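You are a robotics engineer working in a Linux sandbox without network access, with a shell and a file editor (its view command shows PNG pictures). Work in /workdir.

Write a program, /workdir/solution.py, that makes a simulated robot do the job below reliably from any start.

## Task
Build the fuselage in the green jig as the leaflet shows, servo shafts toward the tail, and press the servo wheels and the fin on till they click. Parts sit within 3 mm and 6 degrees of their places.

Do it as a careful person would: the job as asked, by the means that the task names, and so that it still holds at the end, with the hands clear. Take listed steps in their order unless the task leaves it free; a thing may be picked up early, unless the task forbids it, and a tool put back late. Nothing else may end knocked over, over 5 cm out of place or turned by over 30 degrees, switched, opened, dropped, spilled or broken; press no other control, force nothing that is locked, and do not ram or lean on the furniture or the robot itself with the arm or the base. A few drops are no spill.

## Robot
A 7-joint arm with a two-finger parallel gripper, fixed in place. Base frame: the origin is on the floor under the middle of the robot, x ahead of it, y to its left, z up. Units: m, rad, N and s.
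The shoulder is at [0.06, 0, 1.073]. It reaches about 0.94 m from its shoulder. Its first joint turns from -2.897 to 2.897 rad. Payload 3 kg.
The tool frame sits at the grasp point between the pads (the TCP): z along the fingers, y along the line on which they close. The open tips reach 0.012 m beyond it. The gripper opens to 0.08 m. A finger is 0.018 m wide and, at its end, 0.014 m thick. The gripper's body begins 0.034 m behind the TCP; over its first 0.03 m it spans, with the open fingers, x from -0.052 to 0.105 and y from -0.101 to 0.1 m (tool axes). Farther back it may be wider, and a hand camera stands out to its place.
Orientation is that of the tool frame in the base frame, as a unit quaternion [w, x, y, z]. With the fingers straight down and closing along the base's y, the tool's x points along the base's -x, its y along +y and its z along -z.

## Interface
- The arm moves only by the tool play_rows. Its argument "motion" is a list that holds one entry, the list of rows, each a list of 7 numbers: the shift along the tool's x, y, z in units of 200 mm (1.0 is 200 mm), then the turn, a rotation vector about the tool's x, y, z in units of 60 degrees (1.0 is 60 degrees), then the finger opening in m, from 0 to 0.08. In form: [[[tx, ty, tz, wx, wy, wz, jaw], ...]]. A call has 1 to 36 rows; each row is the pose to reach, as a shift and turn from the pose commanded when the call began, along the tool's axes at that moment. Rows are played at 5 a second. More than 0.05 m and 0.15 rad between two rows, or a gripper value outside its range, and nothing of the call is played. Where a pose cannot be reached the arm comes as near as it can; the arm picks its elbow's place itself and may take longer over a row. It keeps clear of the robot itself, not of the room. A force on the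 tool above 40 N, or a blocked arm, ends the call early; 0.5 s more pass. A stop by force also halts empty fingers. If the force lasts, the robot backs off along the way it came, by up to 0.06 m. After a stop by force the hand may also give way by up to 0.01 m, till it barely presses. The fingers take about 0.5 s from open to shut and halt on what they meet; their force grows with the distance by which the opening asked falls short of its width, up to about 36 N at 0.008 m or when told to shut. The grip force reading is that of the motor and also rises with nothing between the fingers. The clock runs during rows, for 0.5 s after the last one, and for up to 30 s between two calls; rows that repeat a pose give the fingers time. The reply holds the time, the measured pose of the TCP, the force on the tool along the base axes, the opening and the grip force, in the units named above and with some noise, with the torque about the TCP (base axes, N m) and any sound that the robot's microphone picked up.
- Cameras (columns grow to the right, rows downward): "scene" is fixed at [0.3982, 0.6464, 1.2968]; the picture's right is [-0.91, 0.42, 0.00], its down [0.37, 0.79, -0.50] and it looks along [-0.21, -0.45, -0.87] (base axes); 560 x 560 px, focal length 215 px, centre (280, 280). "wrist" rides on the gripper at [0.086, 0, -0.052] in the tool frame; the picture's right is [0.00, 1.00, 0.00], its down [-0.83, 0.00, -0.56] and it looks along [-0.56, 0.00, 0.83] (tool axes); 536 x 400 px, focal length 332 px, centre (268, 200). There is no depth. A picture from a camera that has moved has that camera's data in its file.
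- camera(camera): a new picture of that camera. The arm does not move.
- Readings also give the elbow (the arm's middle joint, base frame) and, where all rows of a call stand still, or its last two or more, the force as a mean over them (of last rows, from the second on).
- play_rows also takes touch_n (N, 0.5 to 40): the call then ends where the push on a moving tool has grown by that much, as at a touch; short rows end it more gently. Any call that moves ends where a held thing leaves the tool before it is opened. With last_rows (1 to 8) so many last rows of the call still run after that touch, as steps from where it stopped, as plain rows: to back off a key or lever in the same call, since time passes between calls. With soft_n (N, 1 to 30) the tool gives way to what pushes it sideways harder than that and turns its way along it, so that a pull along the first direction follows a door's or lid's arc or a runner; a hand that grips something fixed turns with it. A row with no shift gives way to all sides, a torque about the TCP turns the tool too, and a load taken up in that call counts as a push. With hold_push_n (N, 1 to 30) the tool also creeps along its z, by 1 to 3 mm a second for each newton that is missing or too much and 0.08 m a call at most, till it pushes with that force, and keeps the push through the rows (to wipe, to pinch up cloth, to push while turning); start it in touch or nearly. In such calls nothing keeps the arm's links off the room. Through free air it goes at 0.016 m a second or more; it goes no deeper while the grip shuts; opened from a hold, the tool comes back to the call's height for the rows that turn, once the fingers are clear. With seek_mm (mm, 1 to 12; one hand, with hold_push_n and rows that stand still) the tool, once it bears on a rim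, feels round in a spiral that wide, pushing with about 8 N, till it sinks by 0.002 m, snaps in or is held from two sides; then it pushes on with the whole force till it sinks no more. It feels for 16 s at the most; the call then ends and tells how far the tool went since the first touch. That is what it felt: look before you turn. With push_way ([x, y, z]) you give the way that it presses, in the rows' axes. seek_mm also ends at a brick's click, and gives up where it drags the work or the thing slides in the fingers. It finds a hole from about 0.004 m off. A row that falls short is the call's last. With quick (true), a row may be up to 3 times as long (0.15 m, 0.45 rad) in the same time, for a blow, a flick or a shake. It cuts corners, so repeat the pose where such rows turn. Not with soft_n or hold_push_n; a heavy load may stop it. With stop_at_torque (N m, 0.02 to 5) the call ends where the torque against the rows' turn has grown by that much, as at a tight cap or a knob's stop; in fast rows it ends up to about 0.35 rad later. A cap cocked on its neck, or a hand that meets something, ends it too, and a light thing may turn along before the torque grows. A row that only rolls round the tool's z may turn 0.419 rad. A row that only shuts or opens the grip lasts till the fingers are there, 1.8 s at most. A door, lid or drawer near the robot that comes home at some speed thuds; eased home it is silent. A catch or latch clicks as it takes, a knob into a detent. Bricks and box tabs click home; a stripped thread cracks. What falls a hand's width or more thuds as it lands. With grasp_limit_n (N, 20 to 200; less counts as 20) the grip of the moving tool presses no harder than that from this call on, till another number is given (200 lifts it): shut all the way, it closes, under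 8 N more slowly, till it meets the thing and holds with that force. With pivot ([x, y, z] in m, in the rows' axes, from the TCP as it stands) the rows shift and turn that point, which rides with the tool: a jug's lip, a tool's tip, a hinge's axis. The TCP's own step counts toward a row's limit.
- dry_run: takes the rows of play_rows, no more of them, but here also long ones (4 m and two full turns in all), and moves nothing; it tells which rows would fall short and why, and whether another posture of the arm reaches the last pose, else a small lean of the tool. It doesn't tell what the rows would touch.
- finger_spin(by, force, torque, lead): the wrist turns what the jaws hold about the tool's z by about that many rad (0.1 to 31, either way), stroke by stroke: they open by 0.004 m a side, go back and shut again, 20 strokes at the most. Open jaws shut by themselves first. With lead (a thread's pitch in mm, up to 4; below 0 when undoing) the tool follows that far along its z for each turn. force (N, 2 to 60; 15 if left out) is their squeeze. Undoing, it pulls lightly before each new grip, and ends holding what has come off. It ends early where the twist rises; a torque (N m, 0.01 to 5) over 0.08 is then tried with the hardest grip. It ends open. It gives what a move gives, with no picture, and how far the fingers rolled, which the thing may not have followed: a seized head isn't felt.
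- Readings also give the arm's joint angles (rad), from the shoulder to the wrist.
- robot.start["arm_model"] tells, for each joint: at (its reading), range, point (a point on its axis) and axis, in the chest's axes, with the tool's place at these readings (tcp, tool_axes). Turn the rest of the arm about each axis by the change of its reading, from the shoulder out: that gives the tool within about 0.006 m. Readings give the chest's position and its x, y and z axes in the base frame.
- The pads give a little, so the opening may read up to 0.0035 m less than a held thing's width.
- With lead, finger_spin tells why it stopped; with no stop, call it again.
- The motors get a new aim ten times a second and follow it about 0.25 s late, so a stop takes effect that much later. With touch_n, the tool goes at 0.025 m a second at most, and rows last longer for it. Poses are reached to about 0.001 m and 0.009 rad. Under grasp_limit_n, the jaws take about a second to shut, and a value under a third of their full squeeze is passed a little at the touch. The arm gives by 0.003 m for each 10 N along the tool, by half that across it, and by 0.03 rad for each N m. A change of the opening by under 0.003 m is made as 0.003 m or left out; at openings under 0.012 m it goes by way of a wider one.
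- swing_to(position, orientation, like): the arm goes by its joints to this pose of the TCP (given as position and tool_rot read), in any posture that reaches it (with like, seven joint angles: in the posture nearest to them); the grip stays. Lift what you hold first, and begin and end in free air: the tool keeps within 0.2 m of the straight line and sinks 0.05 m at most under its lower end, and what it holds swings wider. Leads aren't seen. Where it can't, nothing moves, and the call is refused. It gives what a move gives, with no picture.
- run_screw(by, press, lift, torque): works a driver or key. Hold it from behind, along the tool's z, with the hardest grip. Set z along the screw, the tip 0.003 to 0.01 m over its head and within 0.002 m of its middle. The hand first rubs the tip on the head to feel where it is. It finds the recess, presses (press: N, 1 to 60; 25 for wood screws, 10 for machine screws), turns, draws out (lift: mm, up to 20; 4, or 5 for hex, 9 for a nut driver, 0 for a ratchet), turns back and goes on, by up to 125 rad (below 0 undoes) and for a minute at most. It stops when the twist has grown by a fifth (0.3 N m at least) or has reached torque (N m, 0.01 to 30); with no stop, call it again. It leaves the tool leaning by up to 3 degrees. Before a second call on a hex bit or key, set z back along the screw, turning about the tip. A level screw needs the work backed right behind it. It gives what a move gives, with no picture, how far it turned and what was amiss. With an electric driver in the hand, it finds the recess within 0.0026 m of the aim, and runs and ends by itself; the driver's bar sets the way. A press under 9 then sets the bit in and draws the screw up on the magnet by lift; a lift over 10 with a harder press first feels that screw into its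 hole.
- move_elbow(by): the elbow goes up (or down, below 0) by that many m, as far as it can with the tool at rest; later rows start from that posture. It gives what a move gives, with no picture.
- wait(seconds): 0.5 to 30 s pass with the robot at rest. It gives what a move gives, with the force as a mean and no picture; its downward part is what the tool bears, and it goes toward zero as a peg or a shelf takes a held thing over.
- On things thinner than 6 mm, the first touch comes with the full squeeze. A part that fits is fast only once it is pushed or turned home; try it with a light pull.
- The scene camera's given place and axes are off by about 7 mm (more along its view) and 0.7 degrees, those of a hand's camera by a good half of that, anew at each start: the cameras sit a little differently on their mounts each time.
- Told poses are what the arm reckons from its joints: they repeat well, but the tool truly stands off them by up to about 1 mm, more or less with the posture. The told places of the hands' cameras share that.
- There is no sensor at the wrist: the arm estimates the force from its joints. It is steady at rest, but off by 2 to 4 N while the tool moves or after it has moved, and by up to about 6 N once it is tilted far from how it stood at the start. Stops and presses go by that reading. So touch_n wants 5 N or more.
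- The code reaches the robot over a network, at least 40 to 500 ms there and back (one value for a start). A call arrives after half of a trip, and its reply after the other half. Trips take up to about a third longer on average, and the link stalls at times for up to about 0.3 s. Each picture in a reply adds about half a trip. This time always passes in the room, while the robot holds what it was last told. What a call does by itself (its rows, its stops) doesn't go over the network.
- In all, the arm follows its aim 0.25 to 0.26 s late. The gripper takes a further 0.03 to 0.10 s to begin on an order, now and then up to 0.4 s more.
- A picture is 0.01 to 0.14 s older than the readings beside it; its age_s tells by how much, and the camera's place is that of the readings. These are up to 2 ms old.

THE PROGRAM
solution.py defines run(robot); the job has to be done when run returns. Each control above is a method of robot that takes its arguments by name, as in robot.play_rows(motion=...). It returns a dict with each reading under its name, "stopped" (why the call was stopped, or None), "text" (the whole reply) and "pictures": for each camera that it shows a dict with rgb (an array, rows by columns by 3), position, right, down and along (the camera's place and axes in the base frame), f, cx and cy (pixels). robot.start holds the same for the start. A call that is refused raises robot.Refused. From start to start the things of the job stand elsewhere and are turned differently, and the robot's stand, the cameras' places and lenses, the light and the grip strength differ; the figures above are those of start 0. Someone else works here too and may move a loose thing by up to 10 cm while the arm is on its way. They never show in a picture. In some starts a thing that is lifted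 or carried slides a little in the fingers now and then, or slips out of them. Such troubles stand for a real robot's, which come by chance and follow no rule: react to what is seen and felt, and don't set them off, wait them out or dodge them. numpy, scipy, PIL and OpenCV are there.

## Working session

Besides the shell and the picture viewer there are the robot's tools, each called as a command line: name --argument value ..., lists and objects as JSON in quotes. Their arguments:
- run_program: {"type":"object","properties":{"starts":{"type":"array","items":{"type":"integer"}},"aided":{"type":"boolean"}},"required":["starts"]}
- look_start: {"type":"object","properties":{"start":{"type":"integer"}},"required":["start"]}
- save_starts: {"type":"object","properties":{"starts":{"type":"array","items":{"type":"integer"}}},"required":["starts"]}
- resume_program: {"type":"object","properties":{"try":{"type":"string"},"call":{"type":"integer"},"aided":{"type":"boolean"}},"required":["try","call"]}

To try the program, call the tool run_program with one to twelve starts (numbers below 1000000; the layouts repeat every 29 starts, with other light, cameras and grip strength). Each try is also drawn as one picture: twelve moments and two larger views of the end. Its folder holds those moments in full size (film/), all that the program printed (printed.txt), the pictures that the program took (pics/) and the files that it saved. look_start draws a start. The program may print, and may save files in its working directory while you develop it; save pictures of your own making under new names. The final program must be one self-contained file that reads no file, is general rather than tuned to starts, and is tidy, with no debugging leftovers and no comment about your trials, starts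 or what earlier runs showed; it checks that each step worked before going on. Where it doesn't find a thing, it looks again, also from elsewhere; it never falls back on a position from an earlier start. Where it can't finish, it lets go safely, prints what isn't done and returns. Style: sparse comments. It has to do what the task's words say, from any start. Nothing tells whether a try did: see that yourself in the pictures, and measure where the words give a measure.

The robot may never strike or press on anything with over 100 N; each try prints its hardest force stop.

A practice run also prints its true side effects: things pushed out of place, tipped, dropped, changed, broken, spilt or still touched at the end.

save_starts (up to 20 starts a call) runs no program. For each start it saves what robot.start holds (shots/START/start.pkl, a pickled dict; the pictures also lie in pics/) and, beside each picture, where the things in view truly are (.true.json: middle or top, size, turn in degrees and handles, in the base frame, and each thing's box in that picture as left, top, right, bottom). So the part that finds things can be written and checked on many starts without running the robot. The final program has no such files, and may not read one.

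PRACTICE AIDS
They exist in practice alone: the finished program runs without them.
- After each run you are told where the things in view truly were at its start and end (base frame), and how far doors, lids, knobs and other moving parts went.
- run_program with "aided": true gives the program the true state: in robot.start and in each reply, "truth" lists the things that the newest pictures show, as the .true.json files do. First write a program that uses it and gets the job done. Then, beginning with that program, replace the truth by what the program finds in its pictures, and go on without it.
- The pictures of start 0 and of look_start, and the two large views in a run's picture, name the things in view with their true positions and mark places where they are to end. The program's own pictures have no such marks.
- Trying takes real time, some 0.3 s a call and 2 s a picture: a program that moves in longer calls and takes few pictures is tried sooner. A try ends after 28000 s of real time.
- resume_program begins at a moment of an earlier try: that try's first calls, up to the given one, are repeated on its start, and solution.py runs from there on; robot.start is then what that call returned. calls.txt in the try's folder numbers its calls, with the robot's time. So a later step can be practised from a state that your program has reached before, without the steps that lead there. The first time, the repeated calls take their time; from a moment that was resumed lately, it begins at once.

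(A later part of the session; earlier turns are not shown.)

View /workdir/tmp/scenes_a.png

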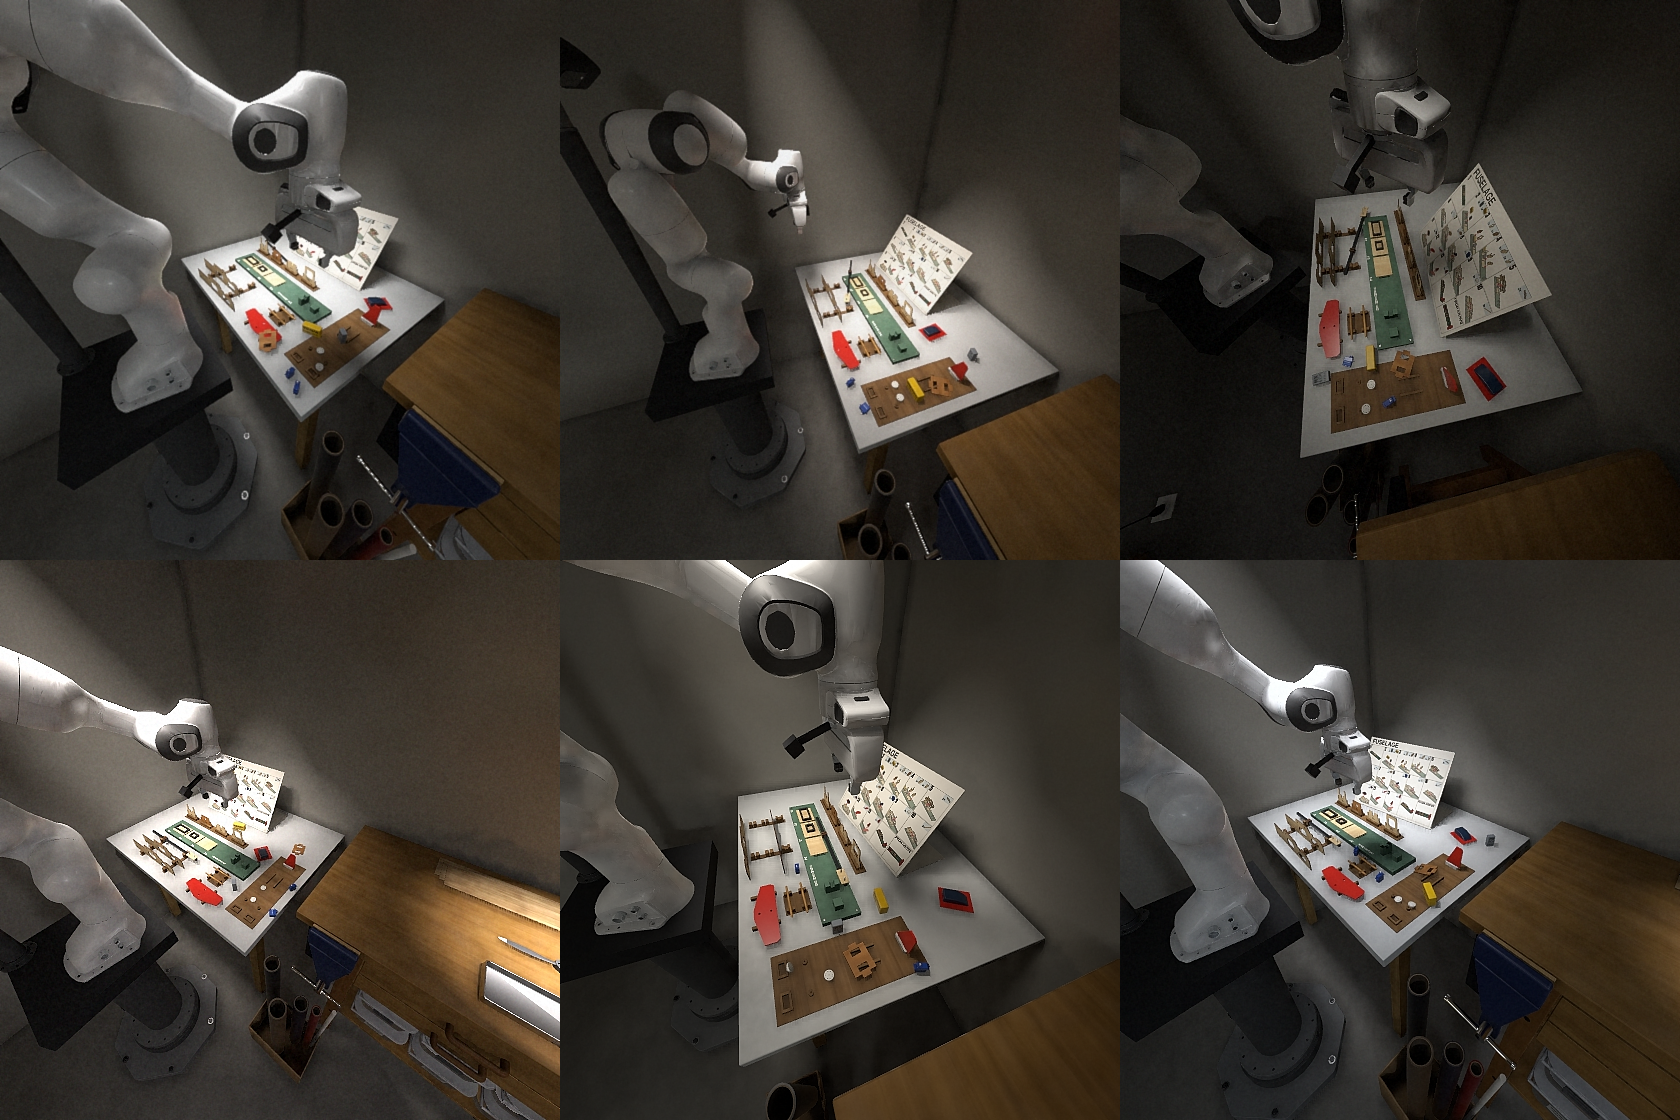

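View /workdir/tmp/wr_a.png

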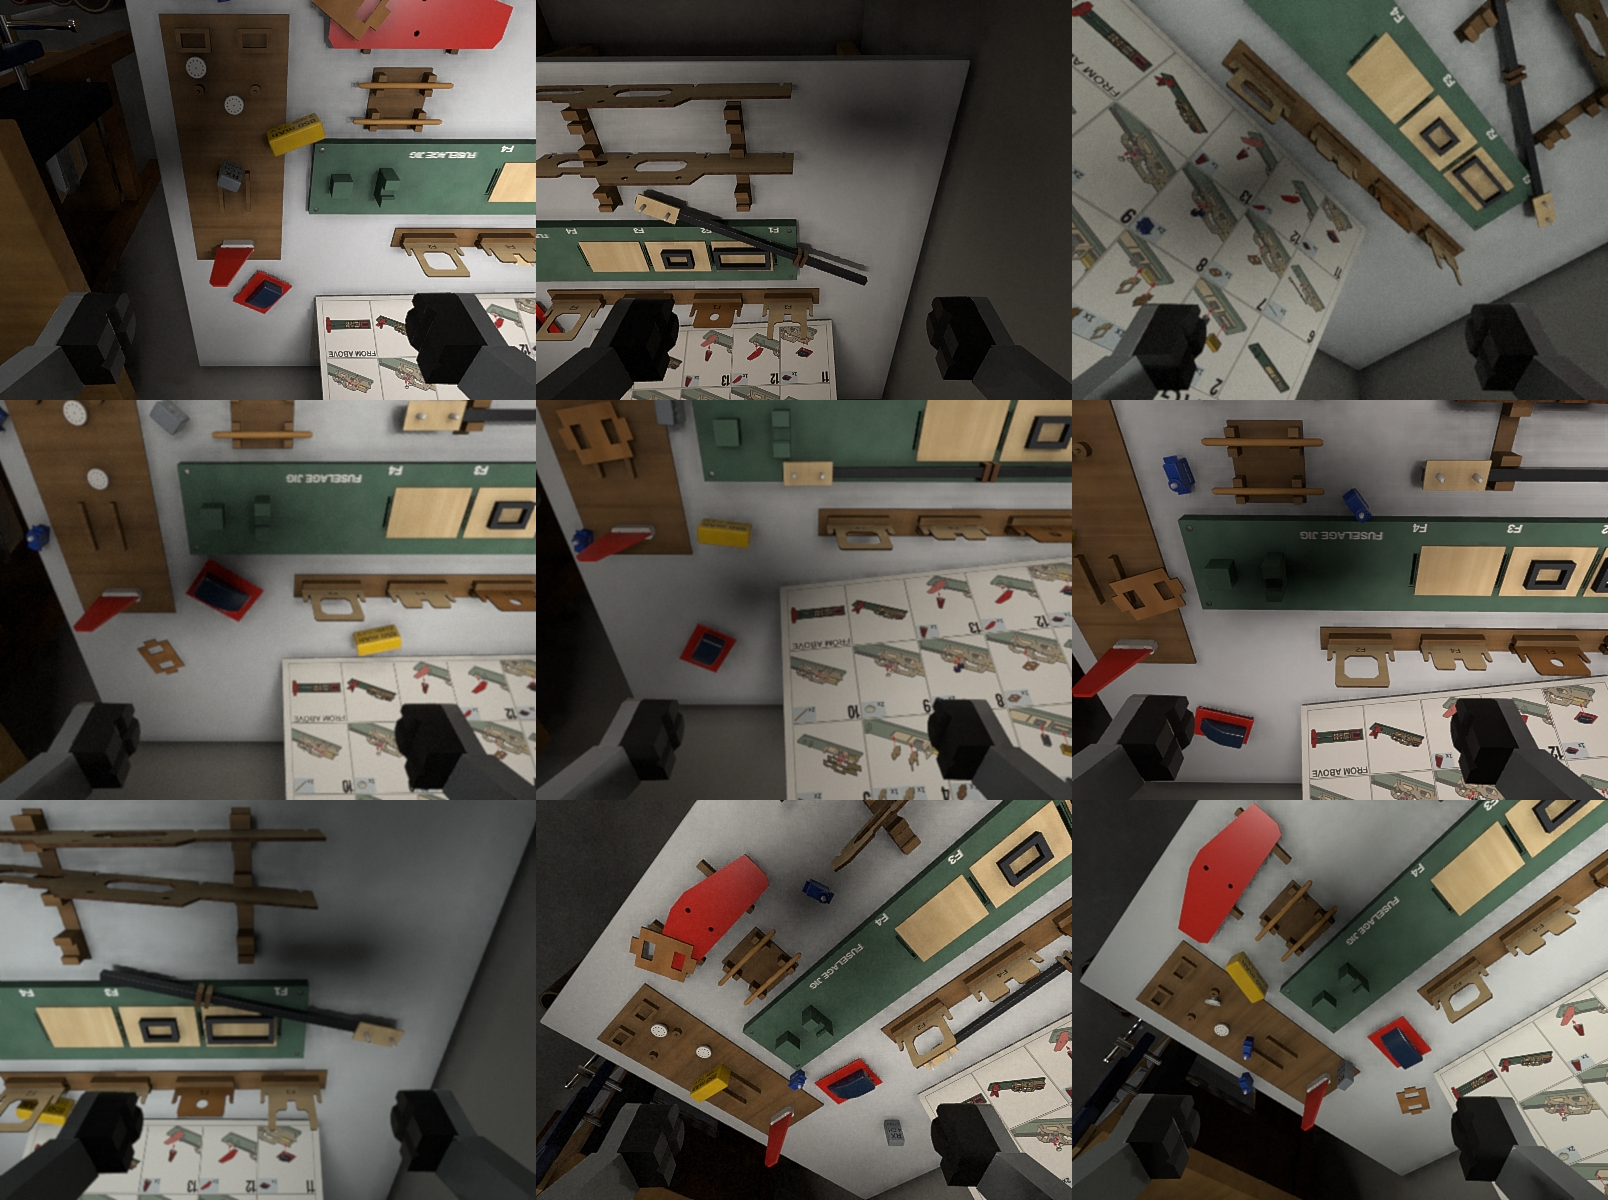

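```bash
cd /workdir; cat > lib0.py <<'E'
import numpy as np, math, pickle
from scipy.spatial.transform import Rotation as Rot
CAM_P=np.array([0.086,0,-0.052])
CAM_R=np.array([[0,1,0],[-0.8263,0,-0.5632],[-0.5632,0,0.8263]]).T
def q2R(q): return Rot.from_quat([q[1],q[2],q[3],q[0]]).as_matrix()
def R2q(R):
    q=Rot.from_matrix(R).as_quat(); return [float(q[3]),float(q[0]),float(q[1]),float(q[2])]
def Rz(a): return Rot.from_euler('z',a).as_matrix()
def Ry(a): return Rot.from_euler('y',a).as_matrix()
def Rx(a): return Rot.from_euler('x',a).as_matrix()
DOWN=np.diag([-1.,1,-1])
class Arm:
    def __init__(s,robot):
        s.r=robot; s.last=robot.start; s.p=np.array(robot.start['position']); s.R=q2R(robot.start['tool_rot']); s.jaw=0.08
    def move(s,p,R=None,jaw=None,step=0.04,**kw):
        R=s.R if R is None else R
        if jaw is not None: s.jaw=jaw
        d=s.R.T@(np.array(p)-s.p); w=Rot.from_matrix(s.R.T@R).as_rotvec()
        n=int(max(1,math.ceil(np.linalg.norm(d)/step),math.ceil(np.linalg.norm(w)/0.14)))
        rows=[[*(d*k/n/0.2),*(w*k/n/(math.pi/3)),s.jaw] for k in range(1,n+1)]
        rows=[[float(x) for x in r] for r in rows]
        rows.append(rows[-1])
        o=s.r.play_rows(motion=[rows],**kw); s.last=o
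        s.p=np.array(p,float); s.R=R
        if o['stopped']:
            print('stopped',o['stopped']); s.p=np.array(o['position']); s.R=q2R(o['tool_rot'])
        return o
    def look(s,target,dist,az,el,**kw):
        # az: heading of view, el: angle from straight down
        R=Rz(az)@Ry(-(el-math.asin(0.5632)))@DOWN
        along=R@CAM_R[:,2]
        return s.move(np.array(target)-along*dist-R@CAM_P,R,**kw)
E
cat > solution.py <<'E'
import sys,os
print(os.getcwd(),os.listdir('.'))
sys.path.insert(0,'/workdir')
from lib0 import *
def run(robot):
    a=Arm(robot)
    o=a.look([0.78,0.15,0.86],0.42,0,math.radians(55))
    print(o['text']); print(o.keys(), o['pictures'].keys())
    o=robot.camera(camera='wrist'); print(o['text'])
    o=a.look([0.78,0.25,0.86],0.36,0,math.radians(55))
    o=a.look([0.78,0.05,0.86],0.36,0,math.radians(55))
E
```

```text
(no output)
```

run_program --starts '[18]' --aided true

```text
start 18: the program ran to its end; ended at 6 s after 4 calls; force stops 0; side effects: none; picture: runs/004_start18/film.png
truly, at the start (base frame, m): forked former middle [0.61, 0.347, 0.781], turned 0.0 degrees; firewall middle [0.61, 0.235, 0.772], turned 0.0 degrees; low former middle [0.61, 0.123, 0.768], turned 0.0 degrees; window former middle [0.61, 0.011, 0.781], turned 0.0 degrees; nose hatch middle [0.616, -0.131, 0.754], turned -125.0 degrees; wing dowel middle [0.385, -0.078, 0.759], turned 0.0 degrees; wing dowel middle [0.425, -0.078, 0.759], turned 0.0 degrees; fuselage side middle [0.307, 0.215, 0.779], turned -90.0 degrees; fuselage side middle [0.352, 0.215, 0.779], turned -90.0 degrees; tail boom middle [0.407, 0.217, 0.772], turned -90.0 degrees; tailplane middle [0.314, -0.091, 0.754], turned 0.0 degrees; micro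 servo middle [0.41, -0.354, 0.746], turned 38.0 degrees; micro servo middle [0.535, -0.346, 0.756], turned 156.0 degrees; small battery middle [0.693, 0.084, 0.756], turned 105.0 degrees; receiver middle [0.409, -0.166, 0.761], turned 47.0 degrees; servo plate middle [0.741, -0.24, 0.741], turned 110.0 degrees
truly, at the end (base frame, m): forked former middle [0.61, 0.347, 0.781], turned 0.0 degrees; firewall middle [0.61, 0.235, 0.772], turned 0.0 degrees; low former middle [0.61, 0.123, 0.768], turned 0.0 degrees; window former middle [0.61, 0.011, 0.781], turned 0.0 degrees; nose hatch middle [0.616, -0.131, 0.754], turned -125.0 degrees; wing dowel middle [0.385, -0.078, 0.759], turned 0.0 degrees; wing dowel middle [0.425, -0.078, 0.759], turned 0.0 degrees; fuselage side middle [0.307, 0.215, 0.779], turned -90.0 degrees; fuselage side middle [0.352, 0.215, 0.779], turned -90.0 degrees; tail boom middle [0.407, 0.217, 0.772], turned -90.0 degrees; tailplane middle [0.314, -0.091, 0.754], turned 0.0 degrees; micro servo middle [0.41, -0.354, 0.746], turned 38.0 degrees; micro servo middle [0.535, -0.346, 0.756], turned 156.0 degrees; small battery middle [0.693, 0.084, 0.756], turned 105.0 degrees; receiver middle [0.409, -0.166, 0.761], turned 47.0 degrees; servo plate middle [0.741, -0.24, 0.741], turned 110.0 degrees
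/workdir/runs/004_start18 ['.link', 'solution.py', 'printed.txt', 'pics']
clock: 2.2
position: [0.5346, 0.1509, 1.0829]
tool_rot: [0.18, 0.001, 0.984, 0.0]
wrist_force: [-0.8, -0.7, -0.4]
moment: [0.24, -0.23, -0.17]
width: 0.08
grasp_force: 0.1
joint angles: [-0.009, -0.325, 0.332, 2.485, -0.016, 0.62, 0.339]
elbow: [0.033, 0.0269, 1.3969]
joints allow a turn about the tool's z of: [2.443, -4.712]
chest position: [-0.0002, 0.0001, 1.0732]
chest axes: [[1.0, 0.0, 0.0], [0.0, 1.0, 0.0], [0.0, 0.0, 1.0]]
dict_keys(['stopped', 'text', 'clock', 'position', 'tool_rot', 'wrist_force', 'moment', 'width', 'grasp_force', 'joint angles', 'elbow', "joints allow a turn about the tool's z of", 'chest position', 'chest axes', 'truth', 'pictures']) dict_keys([])
taken
```

```bash
cd /workdir; ls -R runs/004_start18; cat runs/004_start18/calls.txt
```

```text
runs/004_start18:
calls.txt
film
film.png
pics
printed.txt
solution.py

runs/004_start18/film:
00_0s.png
01_0s.png
02_0s.png
03_6s.png
04_6s.png
05_6s.png
06_6s.png
07_6s.png
08_6s.png
09_6s.png
10_6s.png
11_6s.png

runs/004_start18/pics:
000_scene.json
000_scene.png
000_wrist.json
000_wrist.png
002_wrist.json
002_wrist.png
1 2.2 s play_rows
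2 2.5 s camera
3 4.2 s play_rows
4 6.2 s play_rows
```

View /workdir/runs/004_start18/film.png

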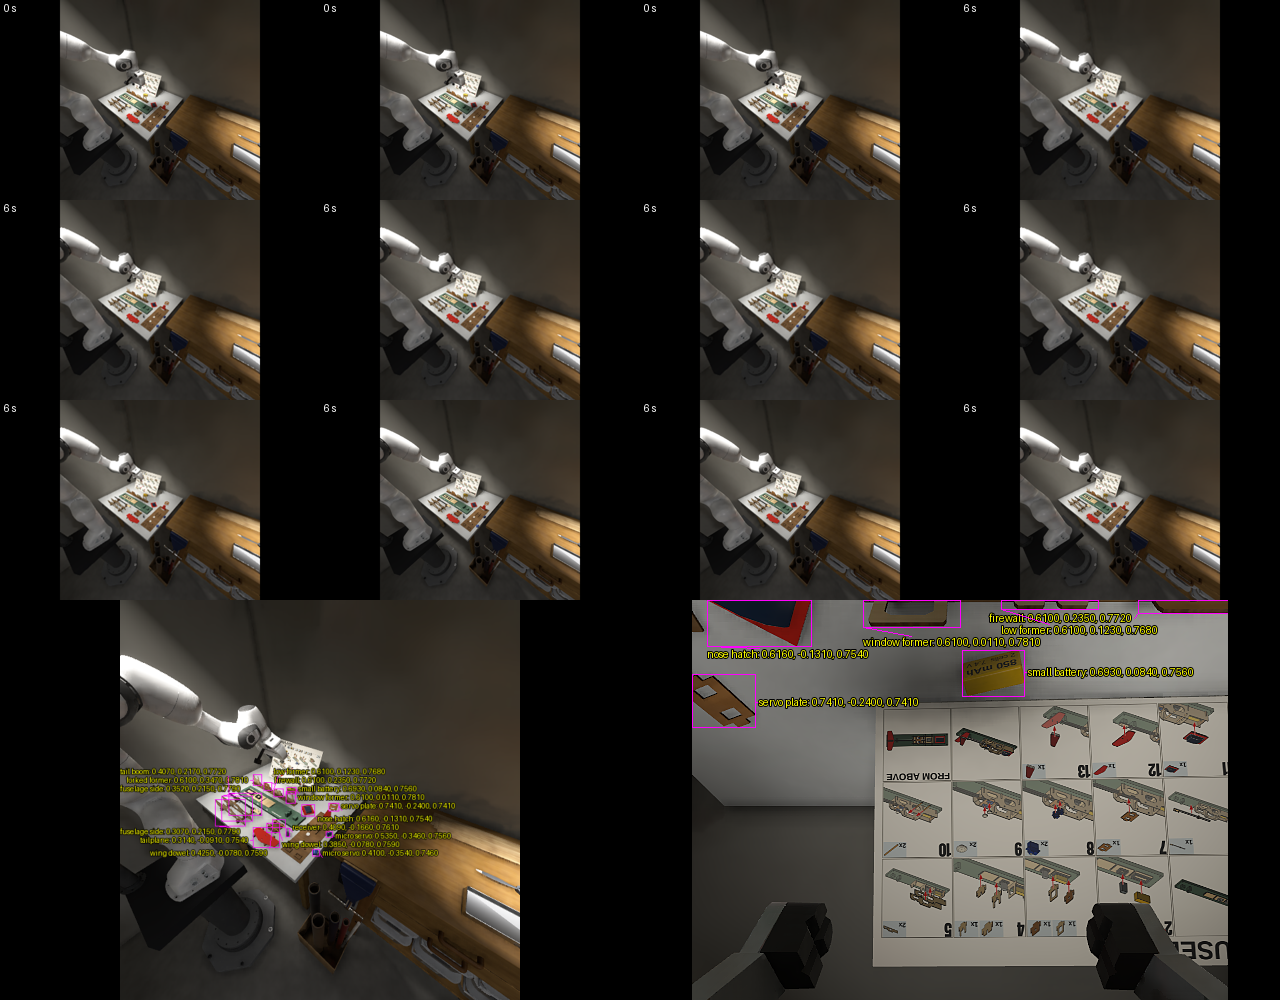

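```bash
cd /workdir; cat runs/004_start18/pics/002_wrist.json; python3 -c "
import cv2
a=cv2.imread('runs/004_start18/pics/002_wrist.png'); cv2.imwrite('tmp/a.png',cv2.resize(a,None,fx=2,fy=2,interpolation=cv2.INTER_CUBIC))"
```

```text
{"position": [0.4359, 0.1504, 1.1016], "right": [0.0011, 1.0, 0.0013], "down": [0.5732, -0.0017, 0.8194], "along": [0.8194, -0.0, -0.5732], "f": 331.8, "cx": 268.0, "cy": 200.0, "age_s": 0.091}
```

View /workdir/tmp/a.png

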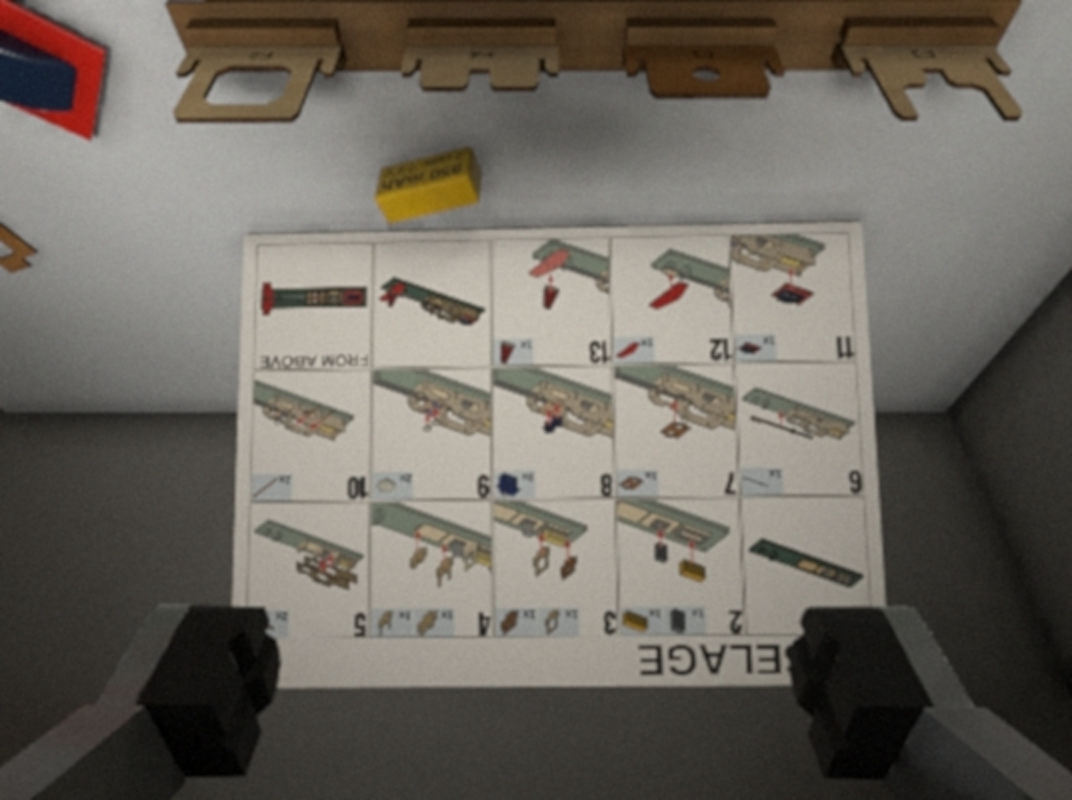

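```bash
cd /workdir; cat > tmp/l.py <<'E'
import json,numpy as np
def ray(c,u,v):
    return np.array(c['along'])+np.array(c['right'])*(u-c['cx'])/c['f']+np.array(c['down'])*(v-c['cy'])/c['f']
c=json.load(open('runs/004_start18/pics/002_wrist.json'))
P=np.array(c['position'])
b=[]
for u,v in((245,235),(860,222)):
    r=ray(c,u/2,v/2); b.append(P+r*(0.742-P[2])/r[2]); print(b[-1])
w=np.linalg.norm(b[0]-b[1]);print(w)
r1=ray(c,114,344);r2=ray(c,445,343)
s=w/np.linalg.norm(r1-r2); print(P+r1*s,P+r2*s)
c=json.load(open('shots/23/pics/000_wrist.json'));P=np.array(c['position'])
for u,v in((1302-1072,705-400),(535,676-400)):
    r=ray(c,u,v); print(P+r*(0.742-P[2])/r[2])
E
python3 tmp/l.py
```

```text
[ 0.74873461 -0.05221994  0.742     ]
[0.73823915 0.37219069 0.742     ]
0.42454038342759703
[ 0.89025593 -0.04743309  1.0087476 ] [0.88998774 0.37710692 1.00824854]
[ 0.73652511 -0.07326821  0.742     ]
[0.67638911 0.34512134 0.742     ]
```

```bash
cd /workdir; cat > solution.py <<'E'
import sys,os
sys.path.insert(0,'/workdir')
from lib0 import *
def run(robot):
    a=Arm(robot)
    o0=np.array([0.7365,-0.073,0.742]); az=math.radians(8.2)
    ex=Rz(az)@np.array([0,1,0.]); up=Rz(az)@np.array([math.sin(0.51),0,math.cos(0.51)])
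    for r in (2,1,0):
        for c in (range(5) if r%2==0 else range(4,-1,-1)):
            t=o0+ex*(0.008+0.081*(c+.5))+up*(0.008+0.087*(r+.5))
            a.look(t,0.135 if r else 0.15,az,math.radians(58 if r else 45))
            robot.camera(camera='wrist')
E
```

```text
(no output)
```

run_program --starts '[23]'

```text
start 23: the program ran to its end; ended at 33 s after 30 calls; force stops 0; side effects: none; picture: runs/005_start23/film.png
truly, at the start (base frame, m): forked former middle [0.61, 0.347, 0.781], turned 0.0 degrees; firewall middle [0.61, 0.235, 0.772], turned 0.0 degrees; low former middle [0.61, 0.123, 0.768], turned 0.0 degrees; window former middle [0.61, 0.011, 0.781], turned 0.0 degrees; nose hatch middle [0.784, -0.192, 0.754], turned 71.0 degrees; wing dowel middle [0.385, -0.078, 0.759], turned 0.0 degrees; wing dowel middle [0.425, -0.078, 0.759], turned 0.0 degrees; fuselage side middle [0.288, 0.177, 0.775], turned -92.0 degrees; fuselage side middle [0.352, 0.215, 0.779], turned -90.0 degrees; tail boom middle [0.407, 0.217, 0.772], turned -90.0 degrees; tailplane middle [0.31, -0.094, 0.754], turned 2.0 degrees; micro servo middle [0.438, 0.002, 0.756], turned 38.0 degrees; micro servo middle [0.412, -0.156, 0.756], turned 10.0 degrees; small battery middle [0.463, -0.311, 0.76], turned 59.0 degrees; receiver middle [0.813, -0.284, 0.761], turned -34.0 degrees; servo plate middle [0.541, -0.225, 0.751], turned 13.0 degrees
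truly, at the end (base frame, m): forked former middle [0.61, 0.347, 0.781], turned 0.0 degrees; firewall middle [0.61, 0.235, 0.772], turned 0.0 degrees; low former middle [0.61, 0.123, 0.768], turned 0.0 degrees; window former middle [0.61, 0.011, 0.781], turned 0.0 degrees; nose hatch middle [0.784, -0.192, 0.754], turned 71.0 degrees; wing dowel middle [0.385, -0.078, 0.759], turned 0.0 degrees; wing dowel middle [0.425, -0.078, 0.759], turned 0.0 degrees; fuselage side middle [0.288, 0.177, 0.775], turned -92.0 degrees; fuselage side middle [0.352, 0.215, 0.779], turned -90.0 degrees; tail boom middle [0.407, 0.217, 0.772], turned -90.0 degrees; tailplane middle [0.31, -0.094, 0.754], turned 2.0 degrees; micro servo middle [0.438, 0.002, 0.756], turned 38.0 degrees; micro servo middle [0.412, -0.156, 0.756], turned 10.0 degrees; small battery middle [0.463, -0.311, 0.76], turned 59.0 degrees; receiver middle [0.813, -0.284, 0.761], turned -34.0 degrees; servo plate middle [0.541, -0.225, 0.751], turned 13.0 degrees
```

```bash
cd /workdir; python3 -c "
import cv2,glob,numpy as np
f=sorted(glob.glob('runs/005_start23/pics/*wrist.png'))[1:]
ims=[cv2.imread(x)[::-1,::-1] for x in f]
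ims=[cv2.resize(i[50:350,118:418],None,fx=1.9,fy=1.9,interpolation=cv2.INTER_CUBIC) for i in ims]
ims=[np.clip(i*(220/np.percentile(i,90)),0,255).astype(np.uint8) for i in ims]
o=ims[4::-1]+ims[5:10]+ims[14:9:-1]
cv2.imwrite('tmp/a.png',np.vstack([np.hstack(o[0:3]),np.hstack(o[3:6])]))
cv2.imwrite('tmp/b.png',np.vstack([np.hstack(o[6:9]),np.hstack(o[9:12]),np.hstack(o[12:15])]))
"
```

```text
(no output)
```

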